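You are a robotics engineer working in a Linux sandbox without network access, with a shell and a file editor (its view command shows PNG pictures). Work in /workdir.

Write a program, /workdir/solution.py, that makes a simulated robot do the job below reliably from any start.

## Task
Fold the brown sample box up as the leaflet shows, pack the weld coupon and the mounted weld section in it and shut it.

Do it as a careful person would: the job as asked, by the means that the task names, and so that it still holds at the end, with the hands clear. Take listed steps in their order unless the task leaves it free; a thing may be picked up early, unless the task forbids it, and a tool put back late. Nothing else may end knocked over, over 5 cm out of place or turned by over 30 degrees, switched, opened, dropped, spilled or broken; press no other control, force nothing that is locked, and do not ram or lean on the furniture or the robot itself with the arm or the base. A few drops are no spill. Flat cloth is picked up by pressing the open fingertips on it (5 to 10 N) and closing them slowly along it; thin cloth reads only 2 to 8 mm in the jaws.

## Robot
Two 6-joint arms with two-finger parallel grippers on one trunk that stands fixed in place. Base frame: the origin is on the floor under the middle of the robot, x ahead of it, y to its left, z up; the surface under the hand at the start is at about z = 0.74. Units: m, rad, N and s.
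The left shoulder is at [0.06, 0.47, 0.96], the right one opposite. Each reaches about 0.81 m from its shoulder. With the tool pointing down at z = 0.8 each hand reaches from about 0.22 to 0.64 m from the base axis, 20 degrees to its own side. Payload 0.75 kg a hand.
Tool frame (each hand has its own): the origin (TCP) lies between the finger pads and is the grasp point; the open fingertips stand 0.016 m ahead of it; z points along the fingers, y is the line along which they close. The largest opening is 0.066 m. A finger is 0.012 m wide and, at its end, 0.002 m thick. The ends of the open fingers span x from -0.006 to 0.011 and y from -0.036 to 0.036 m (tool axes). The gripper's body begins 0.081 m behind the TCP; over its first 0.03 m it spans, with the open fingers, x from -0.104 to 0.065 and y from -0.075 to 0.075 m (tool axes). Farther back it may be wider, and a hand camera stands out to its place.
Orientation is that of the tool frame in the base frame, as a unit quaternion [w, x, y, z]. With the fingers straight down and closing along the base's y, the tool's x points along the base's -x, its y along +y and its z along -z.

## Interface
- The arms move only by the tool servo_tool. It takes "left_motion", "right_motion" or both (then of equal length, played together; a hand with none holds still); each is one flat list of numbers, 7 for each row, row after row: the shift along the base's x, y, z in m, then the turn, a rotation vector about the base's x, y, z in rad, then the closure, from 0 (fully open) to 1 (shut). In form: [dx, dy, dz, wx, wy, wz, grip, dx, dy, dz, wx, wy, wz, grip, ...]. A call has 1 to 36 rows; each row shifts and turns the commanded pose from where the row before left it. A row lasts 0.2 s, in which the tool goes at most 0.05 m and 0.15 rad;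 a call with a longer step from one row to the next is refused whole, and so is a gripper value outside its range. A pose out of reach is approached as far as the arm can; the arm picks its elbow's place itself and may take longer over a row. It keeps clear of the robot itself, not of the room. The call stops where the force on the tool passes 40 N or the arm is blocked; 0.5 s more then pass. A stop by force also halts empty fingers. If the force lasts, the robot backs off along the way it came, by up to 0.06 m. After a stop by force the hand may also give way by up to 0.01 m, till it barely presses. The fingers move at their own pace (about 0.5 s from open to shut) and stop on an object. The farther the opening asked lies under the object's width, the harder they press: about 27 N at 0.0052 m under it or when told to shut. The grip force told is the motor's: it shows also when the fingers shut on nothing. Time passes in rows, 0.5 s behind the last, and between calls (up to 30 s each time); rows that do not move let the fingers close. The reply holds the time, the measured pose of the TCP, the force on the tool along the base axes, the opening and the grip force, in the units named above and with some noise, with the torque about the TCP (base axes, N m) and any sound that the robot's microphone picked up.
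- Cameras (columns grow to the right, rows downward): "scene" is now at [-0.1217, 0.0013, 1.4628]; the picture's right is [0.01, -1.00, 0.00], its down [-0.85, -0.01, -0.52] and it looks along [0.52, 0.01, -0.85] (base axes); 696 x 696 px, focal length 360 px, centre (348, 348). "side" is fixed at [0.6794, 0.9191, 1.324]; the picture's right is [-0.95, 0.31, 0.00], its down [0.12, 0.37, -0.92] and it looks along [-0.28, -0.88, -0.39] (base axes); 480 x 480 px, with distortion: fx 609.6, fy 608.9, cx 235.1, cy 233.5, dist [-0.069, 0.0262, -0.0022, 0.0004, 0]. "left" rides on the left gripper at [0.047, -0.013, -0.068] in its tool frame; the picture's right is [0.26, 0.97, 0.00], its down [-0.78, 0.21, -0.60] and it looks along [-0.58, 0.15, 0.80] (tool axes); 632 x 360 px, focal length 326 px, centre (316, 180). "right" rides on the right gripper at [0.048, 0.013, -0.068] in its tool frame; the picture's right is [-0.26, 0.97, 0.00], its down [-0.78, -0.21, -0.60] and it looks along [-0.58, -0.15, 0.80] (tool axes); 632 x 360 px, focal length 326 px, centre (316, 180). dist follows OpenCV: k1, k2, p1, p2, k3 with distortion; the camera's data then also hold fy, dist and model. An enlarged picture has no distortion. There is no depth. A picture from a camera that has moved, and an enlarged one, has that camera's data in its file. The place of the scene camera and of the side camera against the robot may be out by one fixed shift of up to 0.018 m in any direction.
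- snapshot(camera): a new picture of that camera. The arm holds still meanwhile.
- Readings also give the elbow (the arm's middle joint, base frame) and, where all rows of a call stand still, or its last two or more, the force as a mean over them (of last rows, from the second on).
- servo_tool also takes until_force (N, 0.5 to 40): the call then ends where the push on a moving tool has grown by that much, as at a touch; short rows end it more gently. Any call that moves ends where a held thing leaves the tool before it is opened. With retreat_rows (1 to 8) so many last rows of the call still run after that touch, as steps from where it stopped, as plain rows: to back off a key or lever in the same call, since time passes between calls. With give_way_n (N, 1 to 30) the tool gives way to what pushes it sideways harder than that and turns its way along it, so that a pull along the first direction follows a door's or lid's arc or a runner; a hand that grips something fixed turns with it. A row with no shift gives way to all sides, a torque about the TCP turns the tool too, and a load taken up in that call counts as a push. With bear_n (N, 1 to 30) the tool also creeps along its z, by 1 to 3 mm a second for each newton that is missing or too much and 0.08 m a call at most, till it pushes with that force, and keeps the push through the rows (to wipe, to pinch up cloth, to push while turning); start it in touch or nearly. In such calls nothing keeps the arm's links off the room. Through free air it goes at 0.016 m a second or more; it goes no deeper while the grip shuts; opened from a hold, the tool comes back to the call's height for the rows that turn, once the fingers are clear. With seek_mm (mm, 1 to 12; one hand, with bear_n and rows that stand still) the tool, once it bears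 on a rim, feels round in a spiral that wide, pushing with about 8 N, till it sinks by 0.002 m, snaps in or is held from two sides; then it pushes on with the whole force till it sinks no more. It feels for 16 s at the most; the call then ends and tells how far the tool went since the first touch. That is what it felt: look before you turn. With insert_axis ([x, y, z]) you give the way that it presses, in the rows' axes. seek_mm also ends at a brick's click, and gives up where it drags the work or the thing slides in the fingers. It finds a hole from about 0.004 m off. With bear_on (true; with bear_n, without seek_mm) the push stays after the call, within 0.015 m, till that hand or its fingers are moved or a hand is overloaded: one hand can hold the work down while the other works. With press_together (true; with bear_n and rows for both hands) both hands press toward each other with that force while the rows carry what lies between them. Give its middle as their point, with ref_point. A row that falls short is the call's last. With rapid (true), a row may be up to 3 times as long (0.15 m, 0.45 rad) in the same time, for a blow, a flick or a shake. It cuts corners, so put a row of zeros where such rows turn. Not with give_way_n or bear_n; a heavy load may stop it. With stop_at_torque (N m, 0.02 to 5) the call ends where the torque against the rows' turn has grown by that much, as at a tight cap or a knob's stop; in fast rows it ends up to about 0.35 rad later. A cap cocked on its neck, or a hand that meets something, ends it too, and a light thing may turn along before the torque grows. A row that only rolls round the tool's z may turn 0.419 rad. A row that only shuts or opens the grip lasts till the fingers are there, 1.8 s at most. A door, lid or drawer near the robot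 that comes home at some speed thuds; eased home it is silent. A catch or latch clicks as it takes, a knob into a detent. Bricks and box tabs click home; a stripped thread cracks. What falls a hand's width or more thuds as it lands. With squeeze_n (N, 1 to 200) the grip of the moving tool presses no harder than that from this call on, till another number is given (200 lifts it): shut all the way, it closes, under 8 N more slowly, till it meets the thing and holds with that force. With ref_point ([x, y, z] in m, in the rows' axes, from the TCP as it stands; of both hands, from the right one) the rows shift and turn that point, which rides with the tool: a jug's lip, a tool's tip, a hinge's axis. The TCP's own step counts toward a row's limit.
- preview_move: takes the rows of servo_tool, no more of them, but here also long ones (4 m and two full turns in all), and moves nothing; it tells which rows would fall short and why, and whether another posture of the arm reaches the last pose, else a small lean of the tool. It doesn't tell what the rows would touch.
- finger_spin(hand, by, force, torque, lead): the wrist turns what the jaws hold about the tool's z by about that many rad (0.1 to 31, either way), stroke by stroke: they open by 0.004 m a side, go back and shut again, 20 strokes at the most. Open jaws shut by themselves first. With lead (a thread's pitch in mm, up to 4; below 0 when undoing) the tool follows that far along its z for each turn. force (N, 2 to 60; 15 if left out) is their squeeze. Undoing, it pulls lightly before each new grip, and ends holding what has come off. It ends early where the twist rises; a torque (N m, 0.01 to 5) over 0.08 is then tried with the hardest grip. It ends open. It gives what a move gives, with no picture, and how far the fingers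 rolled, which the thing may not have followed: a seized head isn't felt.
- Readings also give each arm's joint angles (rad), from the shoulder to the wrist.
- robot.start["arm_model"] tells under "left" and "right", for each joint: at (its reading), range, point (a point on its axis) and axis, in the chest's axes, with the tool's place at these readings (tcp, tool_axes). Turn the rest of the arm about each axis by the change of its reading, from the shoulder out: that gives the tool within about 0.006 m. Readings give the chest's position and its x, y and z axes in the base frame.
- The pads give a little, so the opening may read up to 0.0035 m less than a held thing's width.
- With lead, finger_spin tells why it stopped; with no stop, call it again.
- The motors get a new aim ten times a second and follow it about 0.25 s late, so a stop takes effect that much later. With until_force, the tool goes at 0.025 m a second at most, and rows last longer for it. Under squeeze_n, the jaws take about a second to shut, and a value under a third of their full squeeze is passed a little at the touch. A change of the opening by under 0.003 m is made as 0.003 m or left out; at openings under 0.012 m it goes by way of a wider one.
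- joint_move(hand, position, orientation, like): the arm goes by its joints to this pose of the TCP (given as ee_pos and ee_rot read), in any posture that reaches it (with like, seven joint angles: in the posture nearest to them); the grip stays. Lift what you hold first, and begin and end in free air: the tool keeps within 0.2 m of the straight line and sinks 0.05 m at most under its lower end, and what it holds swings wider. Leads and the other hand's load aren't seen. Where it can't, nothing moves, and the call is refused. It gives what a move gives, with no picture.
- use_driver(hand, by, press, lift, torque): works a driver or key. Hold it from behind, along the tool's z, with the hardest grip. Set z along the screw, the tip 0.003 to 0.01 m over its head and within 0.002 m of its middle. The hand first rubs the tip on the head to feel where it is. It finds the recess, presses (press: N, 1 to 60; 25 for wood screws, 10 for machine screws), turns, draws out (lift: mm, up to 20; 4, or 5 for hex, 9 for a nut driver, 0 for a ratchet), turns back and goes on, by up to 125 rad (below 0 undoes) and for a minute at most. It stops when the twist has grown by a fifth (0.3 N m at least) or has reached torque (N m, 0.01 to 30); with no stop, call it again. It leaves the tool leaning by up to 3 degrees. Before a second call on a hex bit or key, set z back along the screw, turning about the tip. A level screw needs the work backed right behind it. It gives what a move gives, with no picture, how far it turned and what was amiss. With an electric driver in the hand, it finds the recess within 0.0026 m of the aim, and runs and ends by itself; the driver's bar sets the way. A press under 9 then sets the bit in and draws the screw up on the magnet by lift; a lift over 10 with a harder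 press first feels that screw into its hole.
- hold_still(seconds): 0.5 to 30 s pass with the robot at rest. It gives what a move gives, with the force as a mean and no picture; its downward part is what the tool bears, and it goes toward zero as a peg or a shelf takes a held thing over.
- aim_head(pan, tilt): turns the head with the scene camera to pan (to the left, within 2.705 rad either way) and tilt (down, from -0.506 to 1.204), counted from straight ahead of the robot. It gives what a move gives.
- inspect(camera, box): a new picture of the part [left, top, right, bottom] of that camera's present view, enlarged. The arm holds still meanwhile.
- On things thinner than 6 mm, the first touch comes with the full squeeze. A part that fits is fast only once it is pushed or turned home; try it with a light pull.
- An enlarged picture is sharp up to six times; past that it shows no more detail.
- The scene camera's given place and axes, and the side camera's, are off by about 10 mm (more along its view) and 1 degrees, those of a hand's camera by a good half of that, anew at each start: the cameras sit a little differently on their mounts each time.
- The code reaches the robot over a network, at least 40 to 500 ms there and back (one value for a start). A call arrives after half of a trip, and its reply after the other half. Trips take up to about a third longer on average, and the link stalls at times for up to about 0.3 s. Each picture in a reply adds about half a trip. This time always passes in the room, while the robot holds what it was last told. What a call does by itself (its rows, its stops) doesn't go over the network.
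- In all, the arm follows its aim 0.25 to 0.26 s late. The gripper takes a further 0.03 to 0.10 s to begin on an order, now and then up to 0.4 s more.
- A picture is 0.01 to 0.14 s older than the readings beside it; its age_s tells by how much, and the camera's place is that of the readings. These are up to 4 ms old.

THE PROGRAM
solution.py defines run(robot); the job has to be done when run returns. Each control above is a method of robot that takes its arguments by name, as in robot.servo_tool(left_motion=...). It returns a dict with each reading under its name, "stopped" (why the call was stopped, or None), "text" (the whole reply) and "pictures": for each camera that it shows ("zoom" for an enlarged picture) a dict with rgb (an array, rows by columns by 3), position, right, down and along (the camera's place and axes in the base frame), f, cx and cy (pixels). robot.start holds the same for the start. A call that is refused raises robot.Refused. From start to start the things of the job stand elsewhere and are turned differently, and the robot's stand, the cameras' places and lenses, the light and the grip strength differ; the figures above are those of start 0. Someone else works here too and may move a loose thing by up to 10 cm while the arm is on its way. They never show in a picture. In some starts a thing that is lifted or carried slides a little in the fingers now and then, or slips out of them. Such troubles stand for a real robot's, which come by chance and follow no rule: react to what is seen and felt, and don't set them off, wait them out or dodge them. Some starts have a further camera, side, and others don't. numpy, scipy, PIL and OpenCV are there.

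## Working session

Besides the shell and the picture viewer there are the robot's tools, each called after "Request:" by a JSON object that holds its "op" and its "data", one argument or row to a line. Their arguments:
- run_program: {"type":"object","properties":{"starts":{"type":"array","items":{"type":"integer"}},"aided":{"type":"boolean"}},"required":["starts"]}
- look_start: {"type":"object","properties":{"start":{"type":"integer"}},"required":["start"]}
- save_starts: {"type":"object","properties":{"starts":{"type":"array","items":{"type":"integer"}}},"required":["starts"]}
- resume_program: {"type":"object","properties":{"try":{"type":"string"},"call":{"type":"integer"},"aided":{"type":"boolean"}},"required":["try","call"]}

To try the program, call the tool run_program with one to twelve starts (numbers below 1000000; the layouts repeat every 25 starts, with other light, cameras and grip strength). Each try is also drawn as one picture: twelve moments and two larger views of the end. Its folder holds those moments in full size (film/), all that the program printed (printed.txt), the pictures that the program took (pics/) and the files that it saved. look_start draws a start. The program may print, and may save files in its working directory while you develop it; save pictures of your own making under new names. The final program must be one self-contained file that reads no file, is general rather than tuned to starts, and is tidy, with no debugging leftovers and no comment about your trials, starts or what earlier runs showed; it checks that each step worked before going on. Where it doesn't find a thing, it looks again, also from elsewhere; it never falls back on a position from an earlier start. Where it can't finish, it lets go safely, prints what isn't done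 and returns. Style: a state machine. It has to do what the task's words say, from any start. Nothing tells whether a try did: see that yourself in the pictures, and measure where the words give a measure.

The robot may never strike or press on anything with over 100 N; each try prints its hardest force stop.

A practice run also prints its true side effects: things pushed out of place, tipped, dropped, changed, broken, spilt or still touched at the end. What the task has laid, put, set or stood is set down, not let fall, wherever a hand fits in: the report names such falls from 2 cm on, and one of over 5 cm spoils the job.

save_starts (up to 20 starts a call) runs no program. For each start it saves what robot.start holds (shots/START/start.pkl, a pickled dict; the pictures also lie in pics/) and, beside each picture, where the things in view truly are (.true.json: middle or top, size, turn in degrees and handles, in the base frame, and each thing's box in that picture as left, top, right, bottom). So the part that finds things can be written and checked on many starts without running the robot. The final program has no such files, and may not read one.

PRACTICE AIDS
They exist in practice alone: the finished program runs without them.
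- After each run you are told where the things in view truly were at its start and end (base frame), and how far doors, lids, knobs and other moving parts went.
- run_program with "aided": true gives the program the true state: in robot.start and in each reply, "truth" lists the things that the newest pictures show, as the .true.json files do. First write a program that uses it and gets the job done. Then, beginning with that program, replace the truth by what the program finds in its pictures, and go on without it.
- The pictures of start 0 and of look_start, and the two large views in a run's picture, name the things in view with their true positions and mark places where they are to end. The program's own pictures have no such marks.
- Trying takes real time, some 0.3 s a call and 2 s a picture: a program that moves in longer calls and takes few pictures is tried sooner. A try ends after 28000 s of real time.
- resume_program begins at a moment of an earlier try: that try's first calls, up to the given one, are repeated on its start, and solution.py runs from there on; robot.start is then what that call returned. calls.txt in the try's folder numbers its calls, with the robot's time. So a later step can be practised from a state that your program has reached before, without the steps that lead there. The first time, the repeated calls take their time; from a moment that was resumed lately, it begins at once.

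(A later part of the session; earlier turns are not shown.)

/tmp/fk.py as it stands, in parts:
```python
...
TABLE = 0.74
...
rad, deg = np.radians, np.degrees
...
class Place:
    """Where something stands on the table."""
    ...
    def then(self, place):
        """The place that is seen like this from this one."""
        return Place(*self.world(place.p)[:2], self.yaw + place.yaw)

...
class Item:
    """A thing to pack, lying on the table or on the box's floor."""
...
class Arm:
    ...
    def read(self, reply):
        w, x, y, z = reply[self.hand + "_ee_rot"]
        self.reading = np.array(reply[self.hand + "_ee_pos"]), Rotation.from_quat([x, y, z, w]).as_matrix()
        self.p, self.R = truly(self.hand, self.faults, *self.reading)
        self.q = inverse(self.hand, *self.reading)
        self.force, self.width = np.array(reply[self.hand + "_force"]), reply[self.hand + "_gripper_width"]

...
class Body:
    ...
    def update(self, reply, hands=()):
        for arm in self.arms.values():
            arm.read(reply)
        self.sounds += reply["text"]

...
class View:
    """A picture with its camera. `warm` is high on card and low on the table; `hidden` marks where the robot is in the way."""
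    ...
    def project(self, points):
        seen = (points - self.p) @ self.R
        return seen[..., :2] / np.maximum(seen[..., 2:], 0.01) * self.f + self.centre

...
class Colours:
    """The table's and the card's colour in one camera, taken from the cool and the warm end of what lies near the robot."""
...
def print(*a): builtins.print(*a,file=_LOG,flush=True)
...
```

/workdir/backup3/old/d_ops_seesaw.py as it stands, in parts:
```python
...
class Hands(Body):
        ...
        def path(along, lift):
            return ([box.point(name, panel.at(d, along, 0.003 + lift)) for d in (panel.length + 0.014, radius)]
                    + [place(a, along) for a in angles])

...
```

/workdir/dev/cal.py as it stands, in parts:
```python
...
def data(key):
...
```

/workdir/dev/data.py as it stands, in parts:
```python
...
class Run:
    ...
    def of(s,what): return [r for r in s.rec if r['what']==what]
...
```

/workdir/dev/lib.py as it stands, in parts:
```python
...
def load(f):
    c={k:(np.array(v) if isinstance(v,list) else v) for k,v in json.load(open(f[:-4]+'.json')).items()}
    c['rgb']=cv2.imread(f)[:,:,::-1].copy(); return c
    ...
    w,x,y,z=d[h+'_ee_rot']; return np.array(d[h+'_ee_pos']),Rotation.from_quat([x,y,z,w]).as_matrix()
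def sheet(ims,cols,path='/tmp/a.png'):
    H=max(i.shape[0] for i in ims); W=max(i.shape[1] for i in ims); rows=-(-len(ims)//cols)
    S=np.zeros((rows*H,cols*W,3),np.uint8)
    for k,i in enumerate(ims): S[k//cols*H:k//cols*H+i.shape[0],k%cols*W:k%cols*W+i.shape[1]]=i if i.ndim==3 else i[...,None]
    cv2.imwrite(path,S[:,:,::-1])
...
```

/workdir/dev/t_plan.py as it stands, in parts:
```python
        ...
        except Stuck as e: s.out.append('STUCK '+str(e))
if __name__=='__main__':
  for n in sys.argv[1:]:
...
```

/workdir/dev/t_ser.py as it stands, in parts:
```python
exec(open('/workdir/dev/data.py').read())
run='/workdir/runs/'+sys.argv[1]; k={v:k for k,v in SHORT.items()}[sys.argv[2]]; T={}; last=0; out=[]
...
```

```bash
cd /workdir/dev; cat i_eyes.py j_main.py
```

```text
# ---------------------------------------------------------------- looking

LOOKOUTS = ((0.3, 0.36, 25), (0.42, 0.28, 0), (0.38, 0.08, 0), (0.3, 0.1, 25), (0.28, 0.16, 10))


class Eyes:
    """The cameras, and what has been learnt of their faults."""

    def __init__(self, hands):
        self.hands, self.robot = hands, hands.robot
        self.fault, self.wide, self.colours, self.overview, self.wrists = np.zeros(6), None, None, None, {}

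    def aim(self, pan, tilt):
        self.hands.update(self.robot.aim_head(pan=pan, tilt=tilt))
        self.fault, self.wide = np.zeros(6), View(self.robot.snapshot(camera="scene")["pictures"]["scene"])

    def picture(self, points, margin=0.0):
        """An enlarged picture of these points and their surroundings."""
        wide = self.wide.shifted(self.fault)
        uv = wide.project(points)
        half = min(np.ptp(uv, axis=0).max() / 2 + margin * wide.f / 0.9, wide.size.min() / 2 - 1)
        middle = np.clip((uv.min(0) + uv.max(0)) / 2, half, wide.size - half)
        return self.robot.inspect(camera="scene", box=[int(x) for x in (*(middle - half), *(middle + half))])["pictures"]["zoom"]

    def view(self, points, margin=0.0):
        return hide_robot(View(self.picture(points, margin)).shifted(self.fault), self.hands.arms)

    def sight_blank(self):
        """A sighting of the flat blank, and the estimate (as in `adjust`) that it leads to."""
        plane = Plane(self.view(NEARBY))
        self.colours = Colours([plane])
        places = find_blank(plane, self.colours)
        picture, found = self.picture(places[0].world(Box().cloud()), 0.05), []
        for place in places:
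            sighting = Sighting(View(picture))
            sighting.view.hidden = hide_robot(View(picture).shifted(self.fault), self.hands.arms).hidden
            x = np.r_[place.p[:2], place.yaw, self.fault, np.zeros(34)]
            sighting.measure(x, True)
            found.append((sighting, x))
        sighting, x = max(found, key=lambda pair: pair[0].fits)
        if sighting.fits < 0.7:
            raise Trouble("the flat blank is not to be seen")
        return sighting, adjust([sighting], x)

    def survey(self):
        """The blank's place and the room, as well as the scene camera alone can tell them."""
        x = self.sight_blank()[1]
        self.fault = x[3:9]
        return Place(*x[:3]), self.map_room(Place(*x[:3]))

    def map_room(self, place):
        view = self.view(NEARBY)
        score, leaflet = find_leaflet(Plane(view), self.colours)
        things = [leaflet.world(LEAFLET)] if score > 0.15 else []
        for corners in things:
            cover(view.hidden, view, corners)
        return Room(find_table(Plane(view), self.colours, place), [Solid(corners, 1) for corners in things])

    def tour(self, hand, place, room):
        """Sightings of the blank by one hand's camera."""
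        arm, shots = self.hands.arms[hand], []
        for joints in viewpoints(hand, place, room):
            self.hands.travel({hand: (joints, 0.0)})
            self.hands.wait(0.5)
            shots.append((self.robot.snapshot(camera=hand)["pictures"][hand], arm.reading))
        self.hands.home(hand)
        mask = finger_mask([picture for picture, _ in shots])
        mount = fit_mount(View(shots[0][0]), shots[0][1], mask)
        sightings = [Sighting(View(picture), hand, reading, mount) for picture, reading in shots]
        fingers = np.float32(cv2.dilate(mask[::2, ::2], np.ones((9, 9))))
        for sighting in sightings:
            sighting.view.hidden = fingers
        self.wrists[hand] = mount, fingers, Colours([Plane(sighting.view) for sighting in sightings])
        return sightings

    def calibrate(self, room):
        """Finds the faults of the scene camera and of both arms from many views of the blank; returns the blank's place."""
        first, x = self.sight_blank()
        self.hands.work_at(Place(*x[:3]), Box(), room)
        sightings = [first, *(sighting for hand in HANDS for sighting in self.tour(hand, Place(*x[:3]), room))]
        if Place(*self.sight_blank()[1][:3]).apart(Place(*x[:3])) > 0.005:
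            raise Trouble("the blank has been moved")
        for rough in (True, False):
            for sighting in sightings[1:]:
                sighting.measure(x, rough)
            x = adjust(sightings, x)
        agreed = Counter(s.hand for s in sightings if s.fits > 0.6 and np.linalg.norm(s.misses(x)) < 8)
        if min(agreed[hand] for hand in HANDS) < 4:
            raise Trouble("the cameras do not agree about the blank")
        self.fault = x[3:9]
        for hand, arm in self.hands.arms.items():
            arm.calibrate(faults_of(hand, x))
        return Place(*x[:3])

    def find_box(self, before, after, way, room):
        """The box's shape and place after a job that was to bring it from one shape to the other, and along this way."""
        self.overview = self.view(NEARBY)
        wide, (shapes, changed) = Fit(self.overview, self.colours, room), hypotheses(before, after)
        any_turn = [Place(*way[-1].p[:2], yaw) for yaw in rad(np.arange(0, 360, 5))]
        for guesses, changing in ((guesses_along(way), changed), (any_turn, CREASES)):
            starts = [(box, wide.search(box, guesses)) for box in shapes]
            close = Fit(self.view(np.vstack([place.world(box.cloud()) for box, place in starts]), 0.04), self.colours, room)
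            box, place = close.best(starts, changing)
            if close.agreement(box, place) > 0.72:
                return box, place
        raise Trouble("the box is not to be made out")

    def spot(self, name, view, colours, place, room, known=None, closer=None):
        """The item, if this view shows it. Unless it lies where it is known to, it is looked at more closely."""
        view = copy(view)
        for _ in range(3):
            score, at = find_item(name, view, colours, room)
            if score < 0.15:
                break
            rough = Item(name, at, TABLE + CARD * all(abs(place.local(at.p)) < 0.085))
            if known and known.measured and cdist(rough.corners, known.corners).min(1).max() < 0.009:
                return known
            score, at = find_item(name, closer(rough.corners, 0.06) if closer else view, colours, room, rough)
            if score > (0.35 if rough.round else 0.52):
                return Item(name, at, rough.base, True)
            view.hidden = cover(view.hidden.copy(), view, rough.corners)
        return None

    def find_items(self, box, place, room, known):
        """The items that the last overview shows, and those that it neither shows nor misses at their known places."""
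        items = {name: item for name, item in known.items() if not vacant(item, self.overview, self.colours, box.at(place))}
        for name in () if box.shut and len(items) == len(SIZES) else SIZES:
            items[name] = self.spot(name, self.overview, self.colours, place, room, items.get(name), self.view) or items.get(name)
        return {name: item for name, item in items.items() if item}

    def seek_items(self, names, place, room):
        """Looks for items with the hands' cameras, from several places above the table."""
        items = {}
        for hand, (x, y, lean) in product(HANDS, LOOKOUTS):
            arm, (mount, fingers, colours) = self.hands.arms[hand], self.wrists[hand]
            R = turn(1, rad(lean)) @ frame(-UP, np.array([0.0, 1.0, 0.0]))
            joints = inverse(hand, np.array([x, y * np.sign(SHOULDER[hand][1]), TABLE + 0.27]), R)
            if len(items) < len(names) and self.hands.clearance(hand, [joints], 0.0) > 0.04:
                self.hands.travel({hand: (joints, 0.0)})
                self.hands.wait(0.5)
                view = View(self.robot.snapshot(camera=hand)["pictures"][hand])
                view.p, view.R, view.hidden = arm.p + arm.R @ mount[0], arm.R @ mount[1], fingers
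                found = (self.spot(name, view, colours, place, room) for name in names if name not in items)
                items.update({item.name: item for item in found if item})
            if (x, y, lean) == LOOKOUTS[-1]:
                self.hands.home(hand)
        return items

    def bare_table(self, spots):
        """Those of these spots round which the last overview shows nothing but table."""
        around = spots[:, None] + ring(0.02, 0.05)
        uv = self.overview.project(np.dstack([around, np.full(around.shape[:2], TABLE)]))
        return spots[sample(np.float32(self.colours.on_table(self.overview)) * (1 - self.overview.hidden), uv).mean(1) > 0.92]

    def sees_change(self, box, place, items, room):
        """Whether the box or one of these items is no longer where it was."""
        view = self.view(NEARBY)
        return (any(vacant(item, view, self.colours, box.at(place)) for item in items)
                or Fit(view, self.colours, room).strayed(box, place))


# ---------------------------------------------------------------- the state machine

def folding(box, name, top, hold=8):
    if box.angles[name] >= 50:
        return Crimp(box, name, top + 3, hold)
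    return FoldOver(box, name, top, hold) if box.angles["lid"] >= 16 or PANELS[name].parent == "lid" else RaiseLid(box)


def both(part, least, job, *arguments):
    return [(f"{side} {part}", least, job, (f"{side} {part}", *arguments)) for side in ("right", "left")]


# The leaflet's folds. Those of a stage may come in any order: the crease, the least angle that will do, the job and its arguments.
STAGES = (both("side", 81, folding, 152),
          both("front ear", 72, FoldEar, 160),
          [("front wall", 28, folding, ("front wall", 88, 3))],
          [("inner wall", 76, RollFront, ())],
          both("back ear", 72, FoldEar, 160),
          [*both("wing", 87, folding, 157), ("flap", 48, folding, ("flap", 120, 4))],
          [("back wall", 13, CreaseBack, ())])
HEAD_AIMS = ((0.0, 0.95), (-0.25, 0.85), (0.25, 1.05))
EASY, HARD, TRIES, OPTIONAL_TRIES, DOUBT = 2.0, 3.0, 8, 3, 15


class Stuck(Exception):
    """The job cannot be finished."""


class Packer:
    """Each state is a method that returns the next one."""

    def __init__(self, robot):
        self.hands = Hands(robot)
        self.eyes, self.tries = Eyes(self.hands), Counter()
        self.fixtures, self.box, self.place, self.items, self.folded = Room(), Box(), None, {}, set()
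        self.job, self.plan, self.goal, self.barred, self.calibrated = None, None, None, [], False

    def run(self):
        state = self.survey
        while state:
            try:
                state = state()
            except (Trouble, self.hands.robot.Refused, ValueError, QhullError, cv2.error) as trouble:
                print(f"{state.__name__}: {trouble}")
                state = self.recover
            except Stuck as reason:
                print(f"cannot go on: {reason}")
                state = self.give_up

    def count(self, what, most=TRIES):
        self.tries[what] += 1
        if self.tries[what] > most:
            raise Stuck(f"'{what}' has been tried {most} times")

    @property
    def loose(self):
        return [item for item in self.items.values() if item.base == TABLE]

    @property
    def room(self):
        return Room(self.fixtures.edges, self.fixtures.things[1:] + [item.solid for item in self.loose])

    @property
    def missing(self):
        return [name for name in SIZES if name not in self.items]

    @property
    def unpacked(self):
        return [name for name in SIZES if name in self.missing or not self.items[name].stowed(self.place)]

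    def open_stages(self):
        """The folds that are still to be made. One that was good before has to have opened beyond doubt."""
        stages = [[(name, job, arguments) for name, least, job, arguments in stage
                   if self.box.angles[name] < least - DOUBT * (name in self.folded) or name == "inner wall"]
                  for stage in STAGES[4 * self.box.rolled:]]
        self.folded = set(CREASES) - {name for stage in stages for name, *_ in stage}
        return [] if self.box.shut else [stage for stage in stages if stage]

    def open_jobs(self):
        """The jobs that may come next."""
        if self.box.rolled and "click" not in self.hands.sounds and self.tries[SeatTabs.name] < OPTIONAL_TRIES:
            return [SeatTabs(self.box)]
        for stage in self.open_stages():
            return [job(self.box, *arguments) for _, job, arguments in stage]
        astray = [self.items[name] for name in self.unpacked if name in self.items]
        nudges = [Nudge(self.loaded(set(SIZES) - {item.name}), item.name, self.place.of(item.place)) for item in astray if item.base > TABLE]
        return ([job for job in nudges if self.tries[job.name] < OPTIONAL_TRIES]
                or [packing(self.box, item, self.loose) for item in self.loose] or [Shut(self.box) for _ in range(not self.missing)])

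    def loaded(self, names):
        inside = [item for name, item in self.items.items() if name in names and item.base > TABLE]
        return Box(self.box.angles, [self.place.local(item.solid.points) for item in inside])

    def search(self, jobs, room, limit):
        """The best place to which the box can be slid for one of these jobs: its cost, the way there and the job."""
        routes, best = Routes(room, self.box, self.place, self.barred), (np.inf, None, None)
        for bound in np.unique(np.minimum(limit, (2.4, 3.4, 5, WORST))):
            for job in jobs:
                cost, goal = job.best_place(room, routes.places(), min(bound, best[0]))
                if goal:
                    best = (cost, routes.way_to(goal), job)
            if best[1]:
                break
        return best

    def survey(self):
        self.count("find the blank")
        self.hands.home()
        self.eyes.aim(*HEAD_AIMS[(self.tries["find the blank"] - 1) % len(HEAD_AIMS)])
        self.place, self.fixtures = self.eyes.survey()
        return self.calibrate

    def calibrate(self):
        self.place = self.eyes.calibrate(self.fixtures)
        self.fixtures, self.calibrated = self.eyes.map_room(self.place), True
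        return self.look

    def look(self):
        job, old = self.job, self.place
        self.box, self.place = self.eyes.find_box(self.box, job.outcome if job else self.box, job.way if job else [old], self.fixtures)
        carried = {name: Item(name, self.place.then(old.of(item.place)), item.base) for name, item in self.items.items() if item.base > TABLE}
        self.job, self.items = None, self.eyes.find_items(self.box, self.place, self.fixtures, {**self.items, **carried})
        self.box = self.loaded(SIZES)
        if self.missing and self.tries["find the items"] < 2:
            return self.seek
        return self.move if self.goal and self.place.apart(self.goal) > 0.03 else self.choose

    def seek(self):
        self.count("find the items")
        self.hands.work_at(self.place, self.box, self.room)
        self.items.update(self.eyes.seek_items(self.missing, self.place, self.fixtures))
        return self.look

    def choose(self):
        if self.box.shut:
            return self.finish
        jobs, room, self.goal = self.open_jobs(), self.room, None
        if not jobs:
            return self.seek
        self.job, self.plan = min(((job, job.plan(room, self.place)) for job in jobs), key=lambda pair: pair[1].cost)
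        here = self.plan.cost - 0.5 * self.tries["new place"]
        if here > EASY and self.tries["new place"] < 8:
            cost, way, _ = self.search(jobs, room, min(here, WORST))
            cost = np.inf if self.barred else min(cost, here)
            if cost > HARD and self.loose:
                _, freed, job = self.search(jobs, self.fixtures, min(cost - 1, WORST))
                if freed and (self.plan_parking(freed, job) or self.plan_parking(freed[:len(freed) // 2 + 1], job)):
                    return self.work
            if way:
                self.tries["new place"] += 1
                self.job, self.goal, self.tries["slide"] = None, way[-1], 0
                return self.move
        if not self.plan.hand and self.job.optional:
            self.tries[self.job.name] = OPTIONAL_TRIES
            return self.choose
        if not self.plan.hand:
            raise Stuck(f"the hands cannot reach the box for '{self.job.name}'")
        self.count(self.job.name)
        self.tries["new place"], self.barred = 0, []
        return self.work

    def plan_parking(self, way, job):
        """Plans to set aside the item that is most in the way of this move and this job."""
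        swept = thinned(np.vstack([way[-1].world(job.sweep), *(place.world(self.box.cloud()) for place in way)]) * [1, 1, 0], 0.02)

        def distance(point):
            return np.linalg.norm(swept[:, :2] - point[:2], axis=1).min()

        bare = self.eyes.bare_table(np.array(list(product(np.arange(0.3, 0.7, 0.03), np.arange(-0.48, 0.5, 0.03)))))
        for item in sorted(self.loose, key=lambda item: distance(item.place.p)):
            room, spots = self.room.without(item.solid), []
            for x, y in bare:
                at = np.array([[x, y, TABLE + 0.01]])
                if room.inside(at) > 0.055 and room.gap(at) > 0.075 and distance(at[0]) > max(0.05, distance(item.place.p) + 0.03):
                    spots.append((np.linalg.norm(at[0, :2] - item.place.p[:2]) + 8 * max(0, 0.22 - distance(at[0])), x, y))
            targets = [(self.place.of(Place(x, y, item.place.yaw + rad(swing))), cost + abs(swing) / 200)
                       for cost, x, y in sorted(spots)[:40] for swing in (0, 45, -45)]
            if targets and self.tries["park " + item.name] < 4:
                parking = Transfer(self.box, item, self.loose, targets, TABLE)
                plan = parking.plan(self.room, self.place)
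                if plan.hand:
                    self.tries["park " + item.name] += 1
                    self.job, self.plan = parking, plan
                    return True
        return False

    def move(self):
        self.tries["slide"] += 1
        way = Routes(self.room, self.box, self.place, self.barred).way_to(self.goal)
        job, self.plan = sliding(self.box, self.room, way)
        if not self.plan.hand:
            self.barred += way[1:2]
        if not self.plan.hand or self.tries["slide"] > TRIES:
            return self.choose
        self.job = job
        return self.work

    def work(self):
        hands, job, plan = self.hands, self.job, self.plan
        job.way = job.way or [self.place]
        hands.work_at(self.place, self.box, job.room(self.room))
        hands.hover(plan.strokes)
        if self.tries["things moved"] < 3 and self.eyes.sees_change(self.box, self.place, self.loose, self.fixtures):
            self.tries.update({"things moved": 1, job.name: -1})
            self.job = None
        else:
            self.tries["things moved"] = 0
            try:
                job.perform(hands, plan.hand, plan.worker, plan.holder)
                self.items.update({item.name: item for item in job.moved(self.place, plan)})
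            except Trouble as trouble:
                print(f"{job.name}: {trouble}")
                job.give_up(hands, plan)
            hands.work_at(job.way[-1], job.outcome, job.room(self.room))
        hands.leave(*plan.strokes)
        return self.look

    def recover(self):
        self.count("recover", 12)
        self.hands.free()
        return self.look if self.calibrated else self.survey

    def finish(self):
        self.hands.wait(10)
        self.box, self.place = self.eyes.find_box(self.box, self.box, [self.place], self.fixtures)
        if not self.box.shut:
            return self.look
        if self.loose or self.missing:
            raise Stuck("an item lies outside the shut box")
        print("done: the box is folded, packed and shut")

    def give_up(self):
        with suppress(Trouble, self.hands.robot.Refused):
            self.hands.free()
        undone = [f"fold the {name}" for stage in self.open_stages() for name, *_ in stage] + [f"pack the {name}" for name in self.unpacked]
        print("not done:", ", ".join(undone + ["shut the box"] * (not self.box.shut)))


def run(robot):
    Packer(robot).run()
```

```bash
cd /workdir/dev; cat e_see.py f_room.py
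```

```text
# ---------------------------------------------------------------- pictures

NAMES = list(PANELS)
CREASES = NAMES[1:]
FINGER_END = {side: np.array([(x + k * half, side * (33 + y), z) for k in (-1, 1)
                              for x, z, half, ys in ((3.4, 16, 5, (0, 1.6)), (0.56, -34, 18.6, (4.16, 21.7))) for y in ys]) * MM
              for side in (-1, 1)}


def blurred(image, sigma):
    return cv2.GaussianBlur(image.astype(np.float32), (0, 0), sigma)


def sample(image, uv):
    """The image at a list or a grid of pixel places."""
    if not len(uv):
        return np.zeros(uv.shape[:-1] + image.shape[2:])
    values = cv2.remap(image, np.float32(uv - 0.5).reshape(len(uv), -1, 2), None, cv2.INTER_LINEAR, borderMode=cv2.BORDER_REPLICATE)
    return values.reshape(uv.shape[:-1] + image.shape[2:])


class View:
    """A picture with its camera. `warm` is high on card and low on the table; `hidden` marks where the robot is in the way."""

    def __init__(self, picture):
        self.R = np.array([picture[axis] for axis in ("right", "down", "along")], float).T
        self.R, self.p = Rotation.from_matrix(self.R).as_matrix(), np.array(picture["position"], float)
        self.f, self.centre = picture["f"], np.array([picture["cx"], picture["cy"]])
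        self.rgb = blurred(picture["rgb"], 0.7)
        total = self.rgb.sum(2) + 30
        self.warm, self.light = (self.rgb[..., 0] - self.rgb[..., 2]) / total, np.log(total)
        self.size = np.array(total.shape[::-1])
        self.hidden = np.zeros(total.shape, np.float32)

    def shifted(self, fault):
        view = copy(self)
        view.p, view.R = self.p + fault[:3], rot(fault[3:]) @ self.R
        return view

    def project(self, points):
        seen = (points - self.p) @ self.R
        return seen[..., :2] / np.maximum(seen[..., 2:], 0.01) * self.f + self.centre

    def on_plane(self, uv, height):
        rays = np.concatenate([(uv - self.centre) / self.f, np.ones_like(uv[..., :1])], -1) @ self.R.T
        return self.p + rays * (height - self.p[2]) / np.minimum(rays[..., 2:], -0.02)

    def gradient(self, points, directions):
        """How the pictures of these points move along these directions when the points move."""
        seen = (points - self.p) @ self.R
        return (np.c_[directions, -np.sum(directions * seen[:, :2], 1) / seen[:, 2]] * self.f / seen[:, 2:]) @ self.R.T


def make_rims(step=0.005):
    """Points along the cut edges of all panels, on both faces: panel, point, the edge's outward normal and the face's."""
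    rims = []
    for number, (name, panel) in enumerate(PANELS.items()):
        for a, b in zip(panel.corners, np.roll(panel.corners, -1, 0)):
            out, count = unit(np.cross(b - a, UP)), round(np.linalg.norm(b - a) / step)
            for point in a + np.outer((np.arange(count) + 0.5) / max(count, 1), b - a):
                joined = any(p.solid.distance(point[None] + out * 0.001)[0] < 0 for n, p in PANELS.items() if n != name)
                rims += [(number, joined, *(point + face * CARD / 2), *out, *face) for face in (UP, -UP)]
    rims = np.array(rims)
    return rims[:, 0].astype(int), rims[:, 1] > 0, rims[:, 2:5], rims[:, 5:8], rims[:, 8:]


RIM_PANEL, RIM_JOINED, RIM_POINT, RIM_OUT, RIM_FACE = make_rims()
FLAT_OUTLINES = [ConvexHull(panel.corners[:, :2]).equations for panel in PANELS.values()]


def hits(frames, eye, points):
    """For each panel and each point, how far along the line of sight the panel lies, with the point at 1."""
    reach = np.full((len(frames), len(points)), np.inf)
    for row, (R, p), outline in zip(reach, frames, FLAT_OUTLINES):
        start, way = (eye - p) @ R, (points - eye) @ R
        share = (np.copysign(CARD / 2, start[2]) - start[2]) / (way[:, 2] + 1e-12)
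        inside = ((start[:2] + share[:, None] * way[:, :2]) @ outline[:, :2].T + outline[:, 2]).max(1) < 0
        row[inside & (share > 0)] = share[inside & (share > 0)]
    return reach


class Outline:
    """The box's visible edges in one view: their points, the panels they are on, and whether they stand against other card."""

    def __init__(self, view, box, margin=0.004):
        frames = [box.frame(name) for name in NAMES]
        R, p = (np.array(part)[RIM_PANEL] for part in zip(*frames))
        points, out, face = ((R @ v[..., None])[..., 0] for v in (RIM_POINT, RIM_OUT, RIM_FACE))
        points = points + p
        sight = unit(points - view.p)
        uv = view.project(points)
        keep = ((np.sum(out * sight, 1) * np.sum(face * sight, 1) < 0) & (sight @ view.R[:, 2] > 0.3)
                & ((uv > 4) & (uv < view.size - 4)).all(1) & (points[:, 2] > TABLE - 0.01))
        keep[keep] = sample(view.hidden, uv[keep]) < 0.01
        points, out, face, sight, panel, joined = (v[keep] for v in (points, out, face, sight, RIM_PANEL, RIM_JOINED))
        along = np.cross(out, face)
        across = np.cross(sight, along)
        length = np.linalg.norm(across, axis=1)
        across = across * np.sign(np.sum(across * (out + face), 1))[:, None] / (length[:, None] + 1e-9)
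        near, far = (hits(frames, view.p, points + across * gap) for gap in (0.0003, margin))
        near[panel, np.arange(len(panel))] = np.inf
        behind = np.minimum(near.min(0), far.min(0))
        keep = (length > 0.25) & (behind > np.where(joined, 1.012, 1.003))
        self.points, self.panel, self.free = points[keep], panel[keep], np.isinf(behind[keep])
        self.uv = view.project(self.points)
        tangent = view.project(self.points + along[keep] * 0.001) - self.uv
        normal = unit(tangent[:, ::-1] * [1, -1])
        self.normal = normal * np.sign(np.sum(normal * (view.project(self.points + across[keep] * 0.001) - self.uv), 1))[:, None]

    def profile(self, view, reach):
        """How much each place across each edge looks like that edge, from 0 to 1."""
        steps = np.arange(-reach - 2, reach + 3)
        uv = self.uv[:, None] + self.normal[:, None] * steps[:, None]
        warm, light, hidden = (sample(image, uv) for image in (view.warm, view.light, view.hidden))
        cooler = np.tanh(np.maximum(0, warm[:, :-4] - warm[:, 4:] - 0.01) / 0.25)
        shaded = 0.6 * np.tanh(abs(light[:, 1:-3] - light[:, 3:-1]) / 0.25)
        return np.where(self.free[:, None], cooler, shaded) * (np.maximum(hidden[:, :-4], hidden[:, 4:]) < 0.01)

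    def match(self, view, reach):
        """For each edge point, how many pixels farther out the picture has it, and how sure that is."""
        likeness = self.profile(view, reach)
        rows, steps = np.arange(len(likeness)), np.arange(-reach, reach + 1)
        best = np.clip((likeness * np.exp(-0.7 * (steps / reach) ** 2)).argmax(1), 1, 2 * reach - 1)
        a, b, c = (likeness[rows, best + k] for k in (-1, 0, 1))
        return steps[best] + np.clip((c - a) / np.maximum(2 * (2 * b - a - c), 1e-3), -1, 1), np.clip((b - 0.08) / 0.3, 0, 1)


def silhouette(view, box, scale, border=0):
    mask = np.zeros((view.size[::-1] + 2 * border) // scale, np.uint8)
    for name, panel in PANELS.items():
        uv = (np.clip(view.project(box.point(name, panel.corners)), -4000, 4000) + border) / scale - 0.5
        cv2.fillPoly(mask, [np.int32(uv * 8)], 1, cv2.LINE_8, 3)
    return mask.astype(np.float32)


def robust_step(J, miss, sure, spread, prior, moved):
    """The change that takes away most of these misses while strays count little, and how surely it is known."""
    step = np.zeros(len(prior))
    for tolerance in (3, 1.5, 1, 1, 1):
        weight = sure / (1 + ((miss - J @ step) / (tolerance * spread)) ** 2) / spread ** 2
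        information = J.T @ (J * weight[:, None]) + prior
        step = np.linalg.solve(information, J.T @ (weight * miss) - prior @ moved)
    return step, information


# ---------------------------------------------------------------- finding things

LEAFLET = np.array([(x, y, TABLE + z) for x in (-0.21, 0.21) for y, z in ((0, 0), (0.08, 0.265), (0.1, 0.265), (0.193, 0))])
IN_SIGHT = 0.235
NEARBY = np.array([(x, y, TABLE) for x in (IN_SIGHT, 0.85) for y in (-0.62, 0.55)])


def cover(mask, view, points, value=1):
    """Paints the picture of a convex body."""
    points = points[(points - view.p) @ view.R[:, 2] > 0.03]
    if len(points) > 2:
        cv2.fillConvexPoly(mask, cv2.convexHull(np.int32(np.clip(view.project(points), -4000, 4000))), value)
    return mask


def hide_robot(view, arms):
    cube = np.array(list(product((-1, 1), repeat=3)))
    cover(view.hidden, view, PLATFORM.corners + [0.008, 0, 0])
    for hand, arm in arms.items():
        joints = forward(hand, arm.q)[3][1:4]
        hand_parts = [part.corners for part in PALM] + [finger_points(side, arm.grip) for side in (-1, 1)]
        for points, radius in [(joints[:2], 0.04), (joints[1:], 0.04)] + [(part @ arm.R.T + arm.p, 0.007) for part in hand_parts]:
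            cover(view.hidden, view, (points[:, None] + cube * radius).reshape(-1, 3))
    return view


def backdrop(view, room):
    """Where the picture shows the things that stand on the table."""
    mask = np.zeros_like(view.hidden)
    for thing in room.things[1:]:
        cover(mask, view, thing.corners)
    return mask


class Plane:
    """A view laid out flat on a level plane, with rows along the base's x and columns along its y."""

    def __init__(self, view, height=TABLE, cell=0.004, corners=((0.1, -0.9), (1.0, 0.8))):
        self.cell, self.origin = cell, np.array(corners[0], float)
        self.xy = np.stack(np.meshgrid(*(np.arange(a, b, cell) for a, b in zip(*corners)), indexing="ij"), -1)
        self.points = np.dstack([self.xy, np.full(self.xy.shape[:2], height)])
        uv = view.project(self.points)
        self.rgb, self.warm, self.light = (sample(image, uv) for image in (view.rgb, view.warm, view.light))
        self.known = (sample(view.hidden, uv) < 0.01) & ((uv > 1) & (uv < view.size - 1)).all(-1)

    def stencil(self, polygons, yaw, radius):
        mask = np.zeros((2 * radius + 1,) * 2, np.uint8)
        for corners in polygons:
            cells = np.array(corners)[:, :2] @ turn(2, yaw)[:2, :2].T / self.cell + radius
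            cv2.fillPoly(mask, [np.int32(cells[:, ::-1] * 8)], 1, cv2.LINE_8, 3)
        return mask.astype(np.float32)

    def search(self, layers, yaws, allowed=lambda yaw: 1):
        """The place where each layer's polygons best cover that layer's map, and the score there."""
        radius = int(max(np.linalg.norm(np.array(c)[:, :2], axis=1).max() for _, polygons in layers for c in polygons) / self.cell) + 1
        best = (-np.inf, None)
        for yaw in yaws:
            score = allowed(yaw)
            for image, polygons in layers:
                stencil = self.stencil(polygons, yaw, radius)
                score = score * np.maximum(0, cv2.filter2D(np.float32(image * self.known), -1, stencil / stencil.sum(),
                                                           borderType=cv2.BORDER_CONSTANT))
            cell = np.unravel_index(score.argmax(), score.shape)
            if score[cell] > best[0]:
                best = (score[cell], Place(*self.xy[cell], yaw))
        return best


def rectangle(xs, ys):
    return [(xs[0], ys[0]), (xs[1], ys[0]), (xs[1], ys[1]), (xs[0], ys[1])]


class Colours:
    """The table's and the card's colour in one camera, taken from the cool and the warm end of what lies near the robot."""

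    def __init__(self, planes):
        near = (abs(planes[0].xy - [0.45, -0.05]) < [0.18, 0.4]).all(-1)
        warm, rgb = (np.concatenate([getattr(plane, part)[near & plane.known] for plane in planes]) for part in ("warm", "rgb"))
        low, high = np.percentile(warm, (15, 93))
        self.table, self.low, self.span = np.median(rgb[abs(warm - low) < 0.02], 0), low, high - low

    def warmth(self, picture):
        """0 on the table and 1 on card."""
        return (picture.warm - self.low) / self.span

    def green(self, picture):
        rgb = picture.rgb / self.table
        return (2 * rgb[..., 1] - rgb[..., 0] - rgb[..., 2]) / (rgb.sum(-1) + 0.3)

    def bright(self, picture):
        return picture.light - np.log(self.table.sum() + 30)

    def on_table(self, picture):
        return (abs(self.warmth(picture)) < 0.16) & (abs(self.green(picture)) < 0.025) & (abs(self.bright(picture) + 0.05) < 0.36)

    def on_card(self, picture):
        return (self.warmth(picture) > 0.65) & (self.green(picture) < 0.025) & (self.bright(picture) > -0.6)


def find_blank(plane, colours):
    """The places at which the flat blank may lie, one for each way round."""
    card = colours.on_card(plane) - 1.0 * colours.on_table(plane) - 0.4 * ~colours.on_card(plane)
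    shape = [(card, [panel.corners for panel in PANELS.values()])]
    place = plane.search(shape, rad(np.arange(0, 360, 5)))[1]
    return [plane.search(shape, place.yaw + rad(np.arange(-4, 5, 2) + way))[1] for way in (0, 180)]


def find_leaflet(plane, colours):
    white = 1.0 * ((colours.bright(plane) > 0.3) & (colours.warmth(plane) < 0.75))
    table = colours.on_table(plane)
    layers = [(white - table, [rectangle((-0.21, 0.21), (0, 0.014))]), (white - 2 * table, [rectangle((-0.21, 0.21), (0, 0.2))]),
              (table - white + 0.5 * colours.on_card(plane), [rectangle((-0.21, 0.21), (-0.018, -0.004))])]

    def facing(yaw):
        return unit(plane.xy) @ turn(2, yaw)[:2, 1] > 0.75

    place = plane.search(layers, rad(np.arange(-170, -10, 3)), facing)[1]
    return plane.search(layers, place.yaw + rad(np.arange(-2, 3)), facing)


def find_table(plane, colours, place):
    """The edges of the table round the box: those sides of its outline beyond which the floor shows."""
    table = colours.on_table(plane) & plane.known
    top = cv2.morphologyEx(np.uint8(table), cv2.MORPH_OPEN, np.ones((7, 7)))
    labels = cv2.connectedComponents(top)[1]
    near = np.linalg.norm(plane.xy - place.p[:2], axis=-1) < 0.36
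    points = plane.xy[np.isin(labels, labels[near & (top > 0)])].astype(np.float32)
    floor = plane.known & ~table & ~colours.on_card(plane)
    edges = [(-1, 0, IN_SIGHT)]
    corners = cv2.approxPolyDP(cv2.convexHull(points), 0.008, True)[:, 0]
    for a, b in zip(corners, np.roll(corners, -1, 0)):
        out = unit((b - a)[::-1] * [1, -1])
        out = out * np.sign(out @ (a - corners.mean(0)))
        cells = np.clip(np.int32((np.linspace(a, b, 40) + out * 0.02 - plane.origin) / plane.cell), 0, np.array(floor.shape) - 1)
        if np.linalg.norm(b - a) > 0.15 and floor[tuple(cells.T)].mean() > 0.6:
            edges.append((*out, 0.008 - out @ a))
    return edges


def ring(inner, outer):
    spokes = turn(2, rad(np.arange(0, 361, 15)))[:, :2, 0]
    return np.vstack([spokes * outer, spokes[::-1] * inner])


def item_layers(name, plane, colours):
    """The section is a green disc with a pale mark; the coupon's top is olive with a white label."""
    green, warmth = colours.green(plane), colours.warmth(plane)
    if name == SECTION:
        body = np.clip(green / 0.06 - 1.5, 0, 1)
        return [(body, [ring(0.014, 0.018)]), (1 - 0.5 * body, [ring(0, 0.004)]), (1 - 0.8 * body, [ring(0.023, 0.028)])]
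    body = np.clip(green / 0.035 - 0.15 + 0.7 * (abs(warmth - 0.47) < 0.23), -1, 1) * (warmth > 0.18) * (green < 0.17)
    label = np.clip(colours.bright(plane) / 0.3, 0, 1) * np.clip(2.5 - warmth / 0.3, 0, 1) * np.clip(1.3 - green / 0.035, 0, 1)
    return [*((body, [rectangle((s * 0.019, s * 0.038), (-0.011, 0.011))]) for s in (-1, 1)),
            (0.5 + 0.5 * body, [rectangle((-0.04, 0.04), (s * 0.008, s * 0.012)) for s in (-1, 1)]),
            (0.2 + 0.8 * label, [rectangle((-0.0165, 0.0165), (-0.0065, 0.0065))]), (1 - np.maximum(0, body), [ring(0.056, 0.062)])]


def find_item(name, view, colours, room, near=None):
    """The score and the place of an item: roughly, anywhere on the table, or closely, near where it has been seen."""
    if near:
        plane = Plane(view, near.base + SIZES[name][2], 0.001, near.place.p[:2] + [[-0.085], [0.085]])
    else:
        plane = Plane(view, TABLE + SIZES[name][2], 0.0025, NEARBY[[0, -1], :2] - [[0.05], [0]])
    feet = plane.points - UP * SIZES[name][2]
    free = (room.inside(plane.xy) > 0) & (sample(backdrop(view, room), view.project(feet)) < 0.5)
    for thing in room.things[1:]:
        free &= thing.distance(feet.reshape(-1, 3)).reshape(free.shape) > 0.012
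    yaws = [0] if name == SECTION else rad(np.arange(0, 180, 2 if near else 10))
    return plane.search(item_layers(name, plane, colours), yaws, lambda yaw: free)


def vacant(item, view, colours, box):
    """Whether the bare table, or the box's bare floor, shows where this item should be."""
    top = item.corners[1::2]
    points = np.vstack([outline_points(top.mean(0) + (top - top.mean(0)) * share, 0.004) for share in (0.3, 0.6)])
    uv, bare = view.project(points), colours.on_table if item.base == TABLE else colours.on_card
    seen = hits([box.frame(name) for name in NAMES], view.p, points).min(0) > 1
    return np.mean(seen & (sample(np.float32(bare(view)), uv) > 0.5)) > 0.4
```

```bash
cd /workdir/dev; cat data.py dbg.py x_cmp.py x_exp.py; ls /workdir/runs | tail -30
```

```text
"""cases(run): labelled looks of an aided run"""
import os; os.environ['LIB']=' '.join(sorted(f for f in os.listdir('/workdir/dev') if f[1]=='_' and f[0] in 'abcdefghij' and f.endswith('.py')))
exec(open('/workdir/dev/lib.py').read())
import time
TN={'lid flap':'flap','right lid wing':'right wing','left lid wing':'left wing'}
SHORT={'right side':'Rs','left side':'Ls','right front ear':'Rfe','left front ear':'Lfe','right back ear':'Rbe','left back ear':'Lbe','front wall':'fw','wall top':'wt','inner wall':'iw','back wall':'bw','lid':'lid','right wing':'Rw','left wing':'Lw','flap':'fl'}
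def records(run):
    out=[]
    with open(f'{run}/state.pkl','rb') as f:
        while True:
            try: out.append(pickle.load(f))
            except EOFError: return out
def true_angles(T): return {TN.get(n[17:],n[17:]):t['now'] for n,t in T.items() if 'now' in t}
def true_place(T):
    b=T['brown sample box']; P=Place(*b['centre'][:2],rad(b['yaw'])); A=[[0,0,0]]; B=[b['centre']]
    for k in ('right side','left side','front wall','back wall'):
        t=T.get('brown sample box '+k)
        if t and np.linalg.norm((P.world(PANELS[k].hinge)-t['pivot'])[:2])<0.0025: A.append(PANELS[k].hinge); B.append(t['pivot'])
    return Place(*least_squares(lambda x:np.r_[(Place(*x).world(np.array(A))-B)[:,:2].ravel(),0.05*(x[2]-P.yaw)],[*P.p[:2],P.yaw]).x)
class Run:
    def __init__(s,name):
        s.name=name; s.dir='/workdir/runs/'+name; s.rec=records(s.dir); s.cal=c=s.rec[0]; s.gauge=Place(*c['gauge'])
        s.colours=Colours.__new__(Colours); vars(s.colours).update(c['colours'])
        s.room=Room(c['edges'],[Solid(t,1) for t in c['things']])
        L=readlog(s.dir); last={}; N=[]
        for n,d in enumerate(L):
            last.update({k:v for k,v in d.items() if k.startswith(('left_','right_'))})
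            if d['pics'] and n: N.append((n,dict(last)))
        F=[f for f in sorted(glob.glob(f'{s.dir}/pics/*.png'),key=lambda f:int(os.path.basename(f).split('_')[0])) if not os.path.basename(f).startswith('000')]
        s.pic={n:(f,d) for (n,d),f in zip(N,F[-len(N):])}
    def arms(s,n):
        A={h:Arm(h,s.pic[n][1]) for h in HANDS}
        for h,a in A.items(): a.calibrate(s.cal['faults'][h])
        return A
    def view(s,n): return hide_robot(View(load(s.pic[n][0])).shifted(s.cal['fault']),s.arms(n))
    def of(s,what): return [r for r in s.rec if r['what']==what]
    def truth(s,r): return Box(true_angles(r['T'])),s.gauge.then(true_place(r['T']))
def draw(view,box,im=None,col=(255,0,0)):
    im=np.uint8(np.clip(view.rgb,0,255)).copy() if im is None else im
    o=Outline(view,box)
    for u,f in zip(o.uv,o.free): cv2.circle(im,(int(u[0]),int(u[1])),1,col if f else (0,255,255) if col[0] else col,-1)
    return im
RUNS=[os.path.basename(d) for d in sorted(glob.glob('/workdir/runs/048*')+glob.glob('/workdir/runs/053*'))]


import builtins, pickle, time
_LOG=open('out.txt','w')
def print(*a): builtins.print(*a,file=_LOG,flush=True)
np.set_printoptions(precision=3,suppress=True,linewidth=200)
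TN={'lid flap':'flap','right lid wing':'right wing','left lid wing':'left wing'}
SHORT={'right side':'Rs','left side':'Ls','right front ear':'Rfe','left front ear':'Lfe','right back ear':'Rbe','left back ear':'Lbe','front wall':'fw','wall top':'wt','inner wall':'iw','back wall':'bw','lid':'lid','right wing':'Rw','left wing':'Lw','flap':'fl'}
class Spy:
    """wraps robot: logs calls, keeps the latest truth"""
    def __init__(s,robot):
        s.r=robot; s.start=robot.start; s.Refused=robot.Refused; s.T={}; s.n=0; s.shown={}; s.tag=''; s.quiet=False; s.ref=None; s._sc=None; s.note('start',{},robot.start)
    def note(s,name,k,r):
        for t in r.get('truth',[]): s.T[t['name']]=t
        s.time=r.get('time_s',getattr(s,'time',0) if 'time' in vars(s) else 0)
        d={a:b for a,b in r.items() if a!='pictures'}; d['call']=name; d['tag']=s.tag
        d['pics']={c:{a:b for a,b in p.items() if a!='rgb'} for c,p in r.get('pictures',{}).items()}
        with open('log.pkl','ab') as f: pickle.dump(d,f)
        s.last=r
    def __getattr__(s,name):
        def call(**k):
            r=getattr(s.r,name)(**k); s.n+=1; s.note(name,k,r); return r
        return call
    def angles(s): return {TN.get(n[17:],n[17:]):t['now'] for n,t in s.T.items() if 'now' in t}
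    def place(s):
        b=s.T['brown sample box']; P=Place(*b['centre'][:2],rad(b['yaw'])); A=[[0,0,0]]; B=[b['centre']]
        for k in ('right side','left side','front wall','back wall'):
            t=s.T.get('brown sample box '+k)
            if t and np.linalg.norm((P.world(PANELS[k].hinge)-t['pivot'])[:2])<0.0025: A.append(PANELS[k].hinge); B.append(t['pivot'])
        f=least_squares(lambda x:np.r_[(Place(*x).world(np.array(A))-B)[:,:2].ravel(),0.05*(x[2]-P.yaw)],[*P.p[:2],P.yaw]).x
        return Place(*f)
    def news(s,key='look'):
        b=s.T.get('brown sample box')
        if not b: return ''
        d={SHORT[k]:v for k,v in s.angles().items()}; d['box']=(*np.round(np.array(b['centre'][:2])*1000).astype(int).tolist(),b['yaw'],b['tilt'])
        old=s.shown.setdefault(key,{}); out={k:v for k,v in d.items() if (v!=old.get(k) if k=='box' else abs(v-old.get(k,0))>0.9)}
        old.update(out); return ' '.join(f'{k}={v}' for k,v in out.items()).replace(', ',',')
def _ints(v): return '['+' '.join(str(int(round(x))) for x in v)+']'
_update=Body.update
def _logged(self,reply,hands=()):
    _update(self,reply,hands); s=self.robot
    if not isinstance(s,Spy): return
    extra=[l for l in reply['text'].split('\n') if not l.startswith(('left_','right_','left joints','right joints','chest','head','time_s','stops so far'))]
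    import inspect
    fr=[f.function for f in inspect.stack(0)[2:5] if f.function not in ('move','run','<module>')]
    print(s.n,'/'.join(fr[:1]),' | '.join(f"{h[0]}{_ints((A.tip-UP*TABLE)*1000)} e{_ints(A.error*1000)} F{_ints(A.force@A.work.R)}"+(f' w{A.width*1000:.0f}' if 0.002<A.width<0.064 else '') for h in hands for A in [self.arms[h]]),s.news('step'),' '.join(extra)[:160])
Body.update=_logged
def desc(hand,k,place):
    z=k.R[:,2]; return f"{hand[0]} dir{deg(np.arctan2(z[1],z[0])):.0f} tilt{deg(np.arccos(-z[2])):.0f} q{_ints(deg(inverse(hand,place.world(k.tcps[0]),place.R@k.R)))}"
def pl(P): return f"({P.p[0]*1000:.0f},{P.p[1]*1000:.0f},{deg(P.yaw)%360:.0f})"
import os
if os.environ.get('FAKE'): Hands.meet_edge=lambda s,*a: None
def keep(what,**k):
    with open('state.pkl','ab') as f: pickle.dump(dict(what=what,**k),f)
def tup(P): return (*P.p[:2],P.yaw)
_work=Packer.work
def work(s):
    j,p,r=s.job,s.plan,s.hands.robot
    print(f"  do {r.n} t={r.time:.0f} cpu={time.process_time():.0f} {type(j).__name__} {j.name} {p.cost:.1f}",pl(s.place),'->'+pl(j.way[-1]) if j.way else '',*[desc(h,k,s.place)+' |' for h,k in p.strokes.items()])
    return _work(s)
Packer.work=work
_cal=Packer.calibrate
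def calibrate(s):
    n=_cal(s); r=s.hands.robot
    if r.T: s.eyes.gauge=s.place.then(r.place().of(Place()))
    print('  calibrated',r.n,pl(s.place),pl(r.place()) if r.T else '',np.array(s.fixtures.edges).round(2).tolist(),[t.corners[[0,4],:2].round(2).tolist() for t in s.fixtures.things[1:]])
    keep('cal',n=r.n,fault=s.eyes.fault,faults={h:a.faults for h,a in s.hands.arms.items()},place=tup(s.place),gauge=tup(s.eyes.gauge) if r.T else None,edges=s.fixtures.edges,things=[t.corners for t in s.fixtures.things[1:]],colours=vars(s.eyes.colours))
    return n
Packer.calibrate=calibrate
_rows=Arm.rows
def rows(s,way):
    out=_rows(s,way); H=globals().get('_HANDS')
    if H:
        worst={}
        for _,_,((p,R),_,g) in out:
            P=hand_points(g)@R.T+p; F=forearm(s.hand,inverse(s.hand,p,R))
            for i,t in enumerate(H.room.things):
                k='platform' if i==0 else 'leaflet' if t.corners[:,2].max()>0.85 else 'item'
                worst[k]=min(worst.get(k,1),t.distance(P).min(),t.distance(F).min()-0.035)
            o=H.arms[other(s.hand)]
        bad={k:round(v*1000) for k,v in worst.items() if v<0.004}
        if bad:
            import inspect; print('  NEAR',s.hand,bad,[f.function for f in inspect.stack(0)[2:5]])
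    return out
Arm.rows=rows
_wa=Hands.work_at
def work_at(s,*a):
    global _HANDS; _HANDS=s; _wa(s,*a)
Hands.work_at=work_at
def run(robot):
    Packer(Spy(robot)).run()

_fb,_fi,_sc,_sk=Eyes.find_box,Eyes.find_items,Eyes.sees_change,Eyes.seek_items
def _gauge(s): return getattr(s,'gauge',None) if s.robot.T else None
def find_box(s,before,after,way,room):
    r=s.robot; n=r.n
    try: b,P=_fb(s,before,after,way,room)
    finally: keep('box',n=r.n,wide=n+1,before=before.angles,after=after.angles,way=[tup(p) for p in way],T=dict(r.T))
    txt=' '.join(f'{SHORT[k]}={b.angles[k]:.0f}' for k in CREASES if abs(b.angles[k]-before.angles[k])>2.5)
    if _gauge(s):
        d=s.gauge.then(r.place()).of(P); A=r.angles()
        txt+=f' | err({d.p[0]*1000:.0f},{d.p[1]*1000:.0f},{deg(wrap(d.yaw)):.1f}) '+' '.join(f'{SHORT[k]}:{b.angles[k]:.0f}/{A[k]:.0f}' for k in A if abs(b.angles[k]-A[k])>4 and not held(b,k))
    print('  look',r.n,pl(P),'AGAIN'*(r.n-n>2),txt)
    keep('fit',n=r.n,angles=b.angles,place=tup(P))
    return b,P
def _show(s,items,known):
    r=s.robot
    for n,i in items.items():
        if i is not known.get(n):
            e=''
            if _gauge(s) and n in r.T:
                t=r.T[n]; d=s.gauge.then(Place(*t['centre'][:2],rad(t['yaw']))).of(i.place); e=f"err {np.hypot(*d.p[:2])*1000:.0f}mm {deg(wrap(2*d.yaw)/2)*(n==COUPON):.0f}d tilt {t['tilt']}"
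            print('  item',r.n,n,pl(i.place),'in'*bool(i.base>TABLE),e)
def find_items(s,box,place,room,known):
    items=_fi(s,box,place,room,known); _show(s,items,known)
    for n in SIZES:
        if n not in items: print('  item MISSING',n)
    return items
def seek_items(s,names,place,room):
    items=_sk(s,names,place,room); print('  seek',names,list(items)); _show(s,items,{}); return items
def sees_change(s,box,place,loose,room):
    moved=_sc(s,box,place,loose,room); r=s.robot; keep('hover',n=r.n,angles=box.angles,place=tup(place),T=dict(r.T))
    if moved: print('  MOVED',r.n)
    return moved
Eyes.find_box,Eyes.find_items,Eyes.sees_change,Eyes.seek_items=find_box,find_items,sees_change,seek_items

def choose(s):
    H,r=s.hands,s.hands.robot
    for item in s.loose:
        T=Transfer(s.box,item,s.loose,[(s.place.of(item.place),0)],TABLE); picks=T.picks(s.place)
        room=s.room.without(*(i.solid for i in s.loose))
        C={h:picks.costs(h,[s.place],room)[0] for h in HANDS}; hand=min(HANDS,key=lambda h:C[h].min()); c=C[hand].copy()
        done=[]
        for i in np.argsort(c):
            k=picks.strokes[i]; tilt=round(deg(np.arcsin(k.R[2,0]))/15)
            if c[i]>5 or tilt in done or len(done)>=3 or picks.check_box(i)>3: continue
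            done.append(tilt)
            H.work_at(s.place,s.box,room); H.hover({hand:k}); arm=H.arms[hand]
            for up in (0.1,0.045):
                H.move({hand:[dict(to=k.path[0]+UP*up),{},{}]})
                r.snapshot(camera=hand)
                keep('wrist',n=r.n,hand=hand,up=up,tilt=tilt,name=item.name,place=tup(item.place),p=arm.p,R=arm.R,mount=s.eyes.wrists[hand][0],fingers=s.eyes.wrists[hand][1],colours=vars(s.eyes.wrists[hand][2]),T=dict(r.T))
                t=r.T[item.name]; print('  wrist',r.n,item.name,up,tilt,np.round(t['centre'],3),t['yaw'])
            H.move({hand:[dict(to=k.path[0]+UP*0.1)]})
        if done: H.leave(hand)
Packer.choose=choose
057_start6
057_start9
058_start104
058_start108
058_start112
058_start113
058_start116
058_start118
058_start119
058_start121
059_start100
059_start102
059_start105
059_start107
059_start110
059_start114
059_start115
059_start117
059_start120
059_start122
059_start123
059_start124
060_start100
060_start102
060_start109
060_start111
060_start117
060_start118
060_start119
060_start122
```

```bash
cd /workdir/dev; cat > t_wr.py <<'EOF'
exec(open('/workdir/dev/data.py').read())
import sys
def wcases():
    out=[]
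    for d in sorted(glob.glob('/workdir/runs/060_*')):
        R=Run(os.path.basename(d))
        for r in R.of('wrist'):
            v=View(load(R.pic[r['n']][0])); v.p,v.R,v.hidden=r['p']+r['R']@r['mount'][0],r['R']@r['mount'][1],r['fingers']
            c=Colours.__new__(Colours); vars(c).update(r['colours'])
            t=r['T'][r['name']]; true=R.gauge.then(Place(*t['centre'][:2],rad(t['yaw'])))
            out.append((R,r,v,c,Item(r['name'],Place(*r['place']),TABLE,True),Item(r['name'],true)))
    return out
if __name__=='__main__':
    C=wcases(); print(len(C))
    ims=[]
    for R,r,v,c,it,tr in C:
        if r['up']>0.05: continue
        im=np.uint8(np.clip(v.rgb,0,255)).copy()
        for I,col in ((it,(255,0,0)),(tr,(0,0,255))):
            cv2.polylines(im,[np.int32(v.project(I.corners[1::2]))],True,col,2)
        cv2.putText(im,f"{R.name[-3:]} {r['n']} t{r['tilt']}",(5,25),0,0.9,(255,255,0),2)
        ims.append(cv2.resize(im,(316,180),interpolation=cv2.INTER_AREA))
    while len(ims)%6: ims.append(ims[0]*0)
    cv2.imwrite('/tmp/a.png',np.vstack([np.hstack(ims[i:i+6]) for i in range(0,len(ims),6)])[...,::-1])
EOF
python3 t_wr.py
```

```text
92
```

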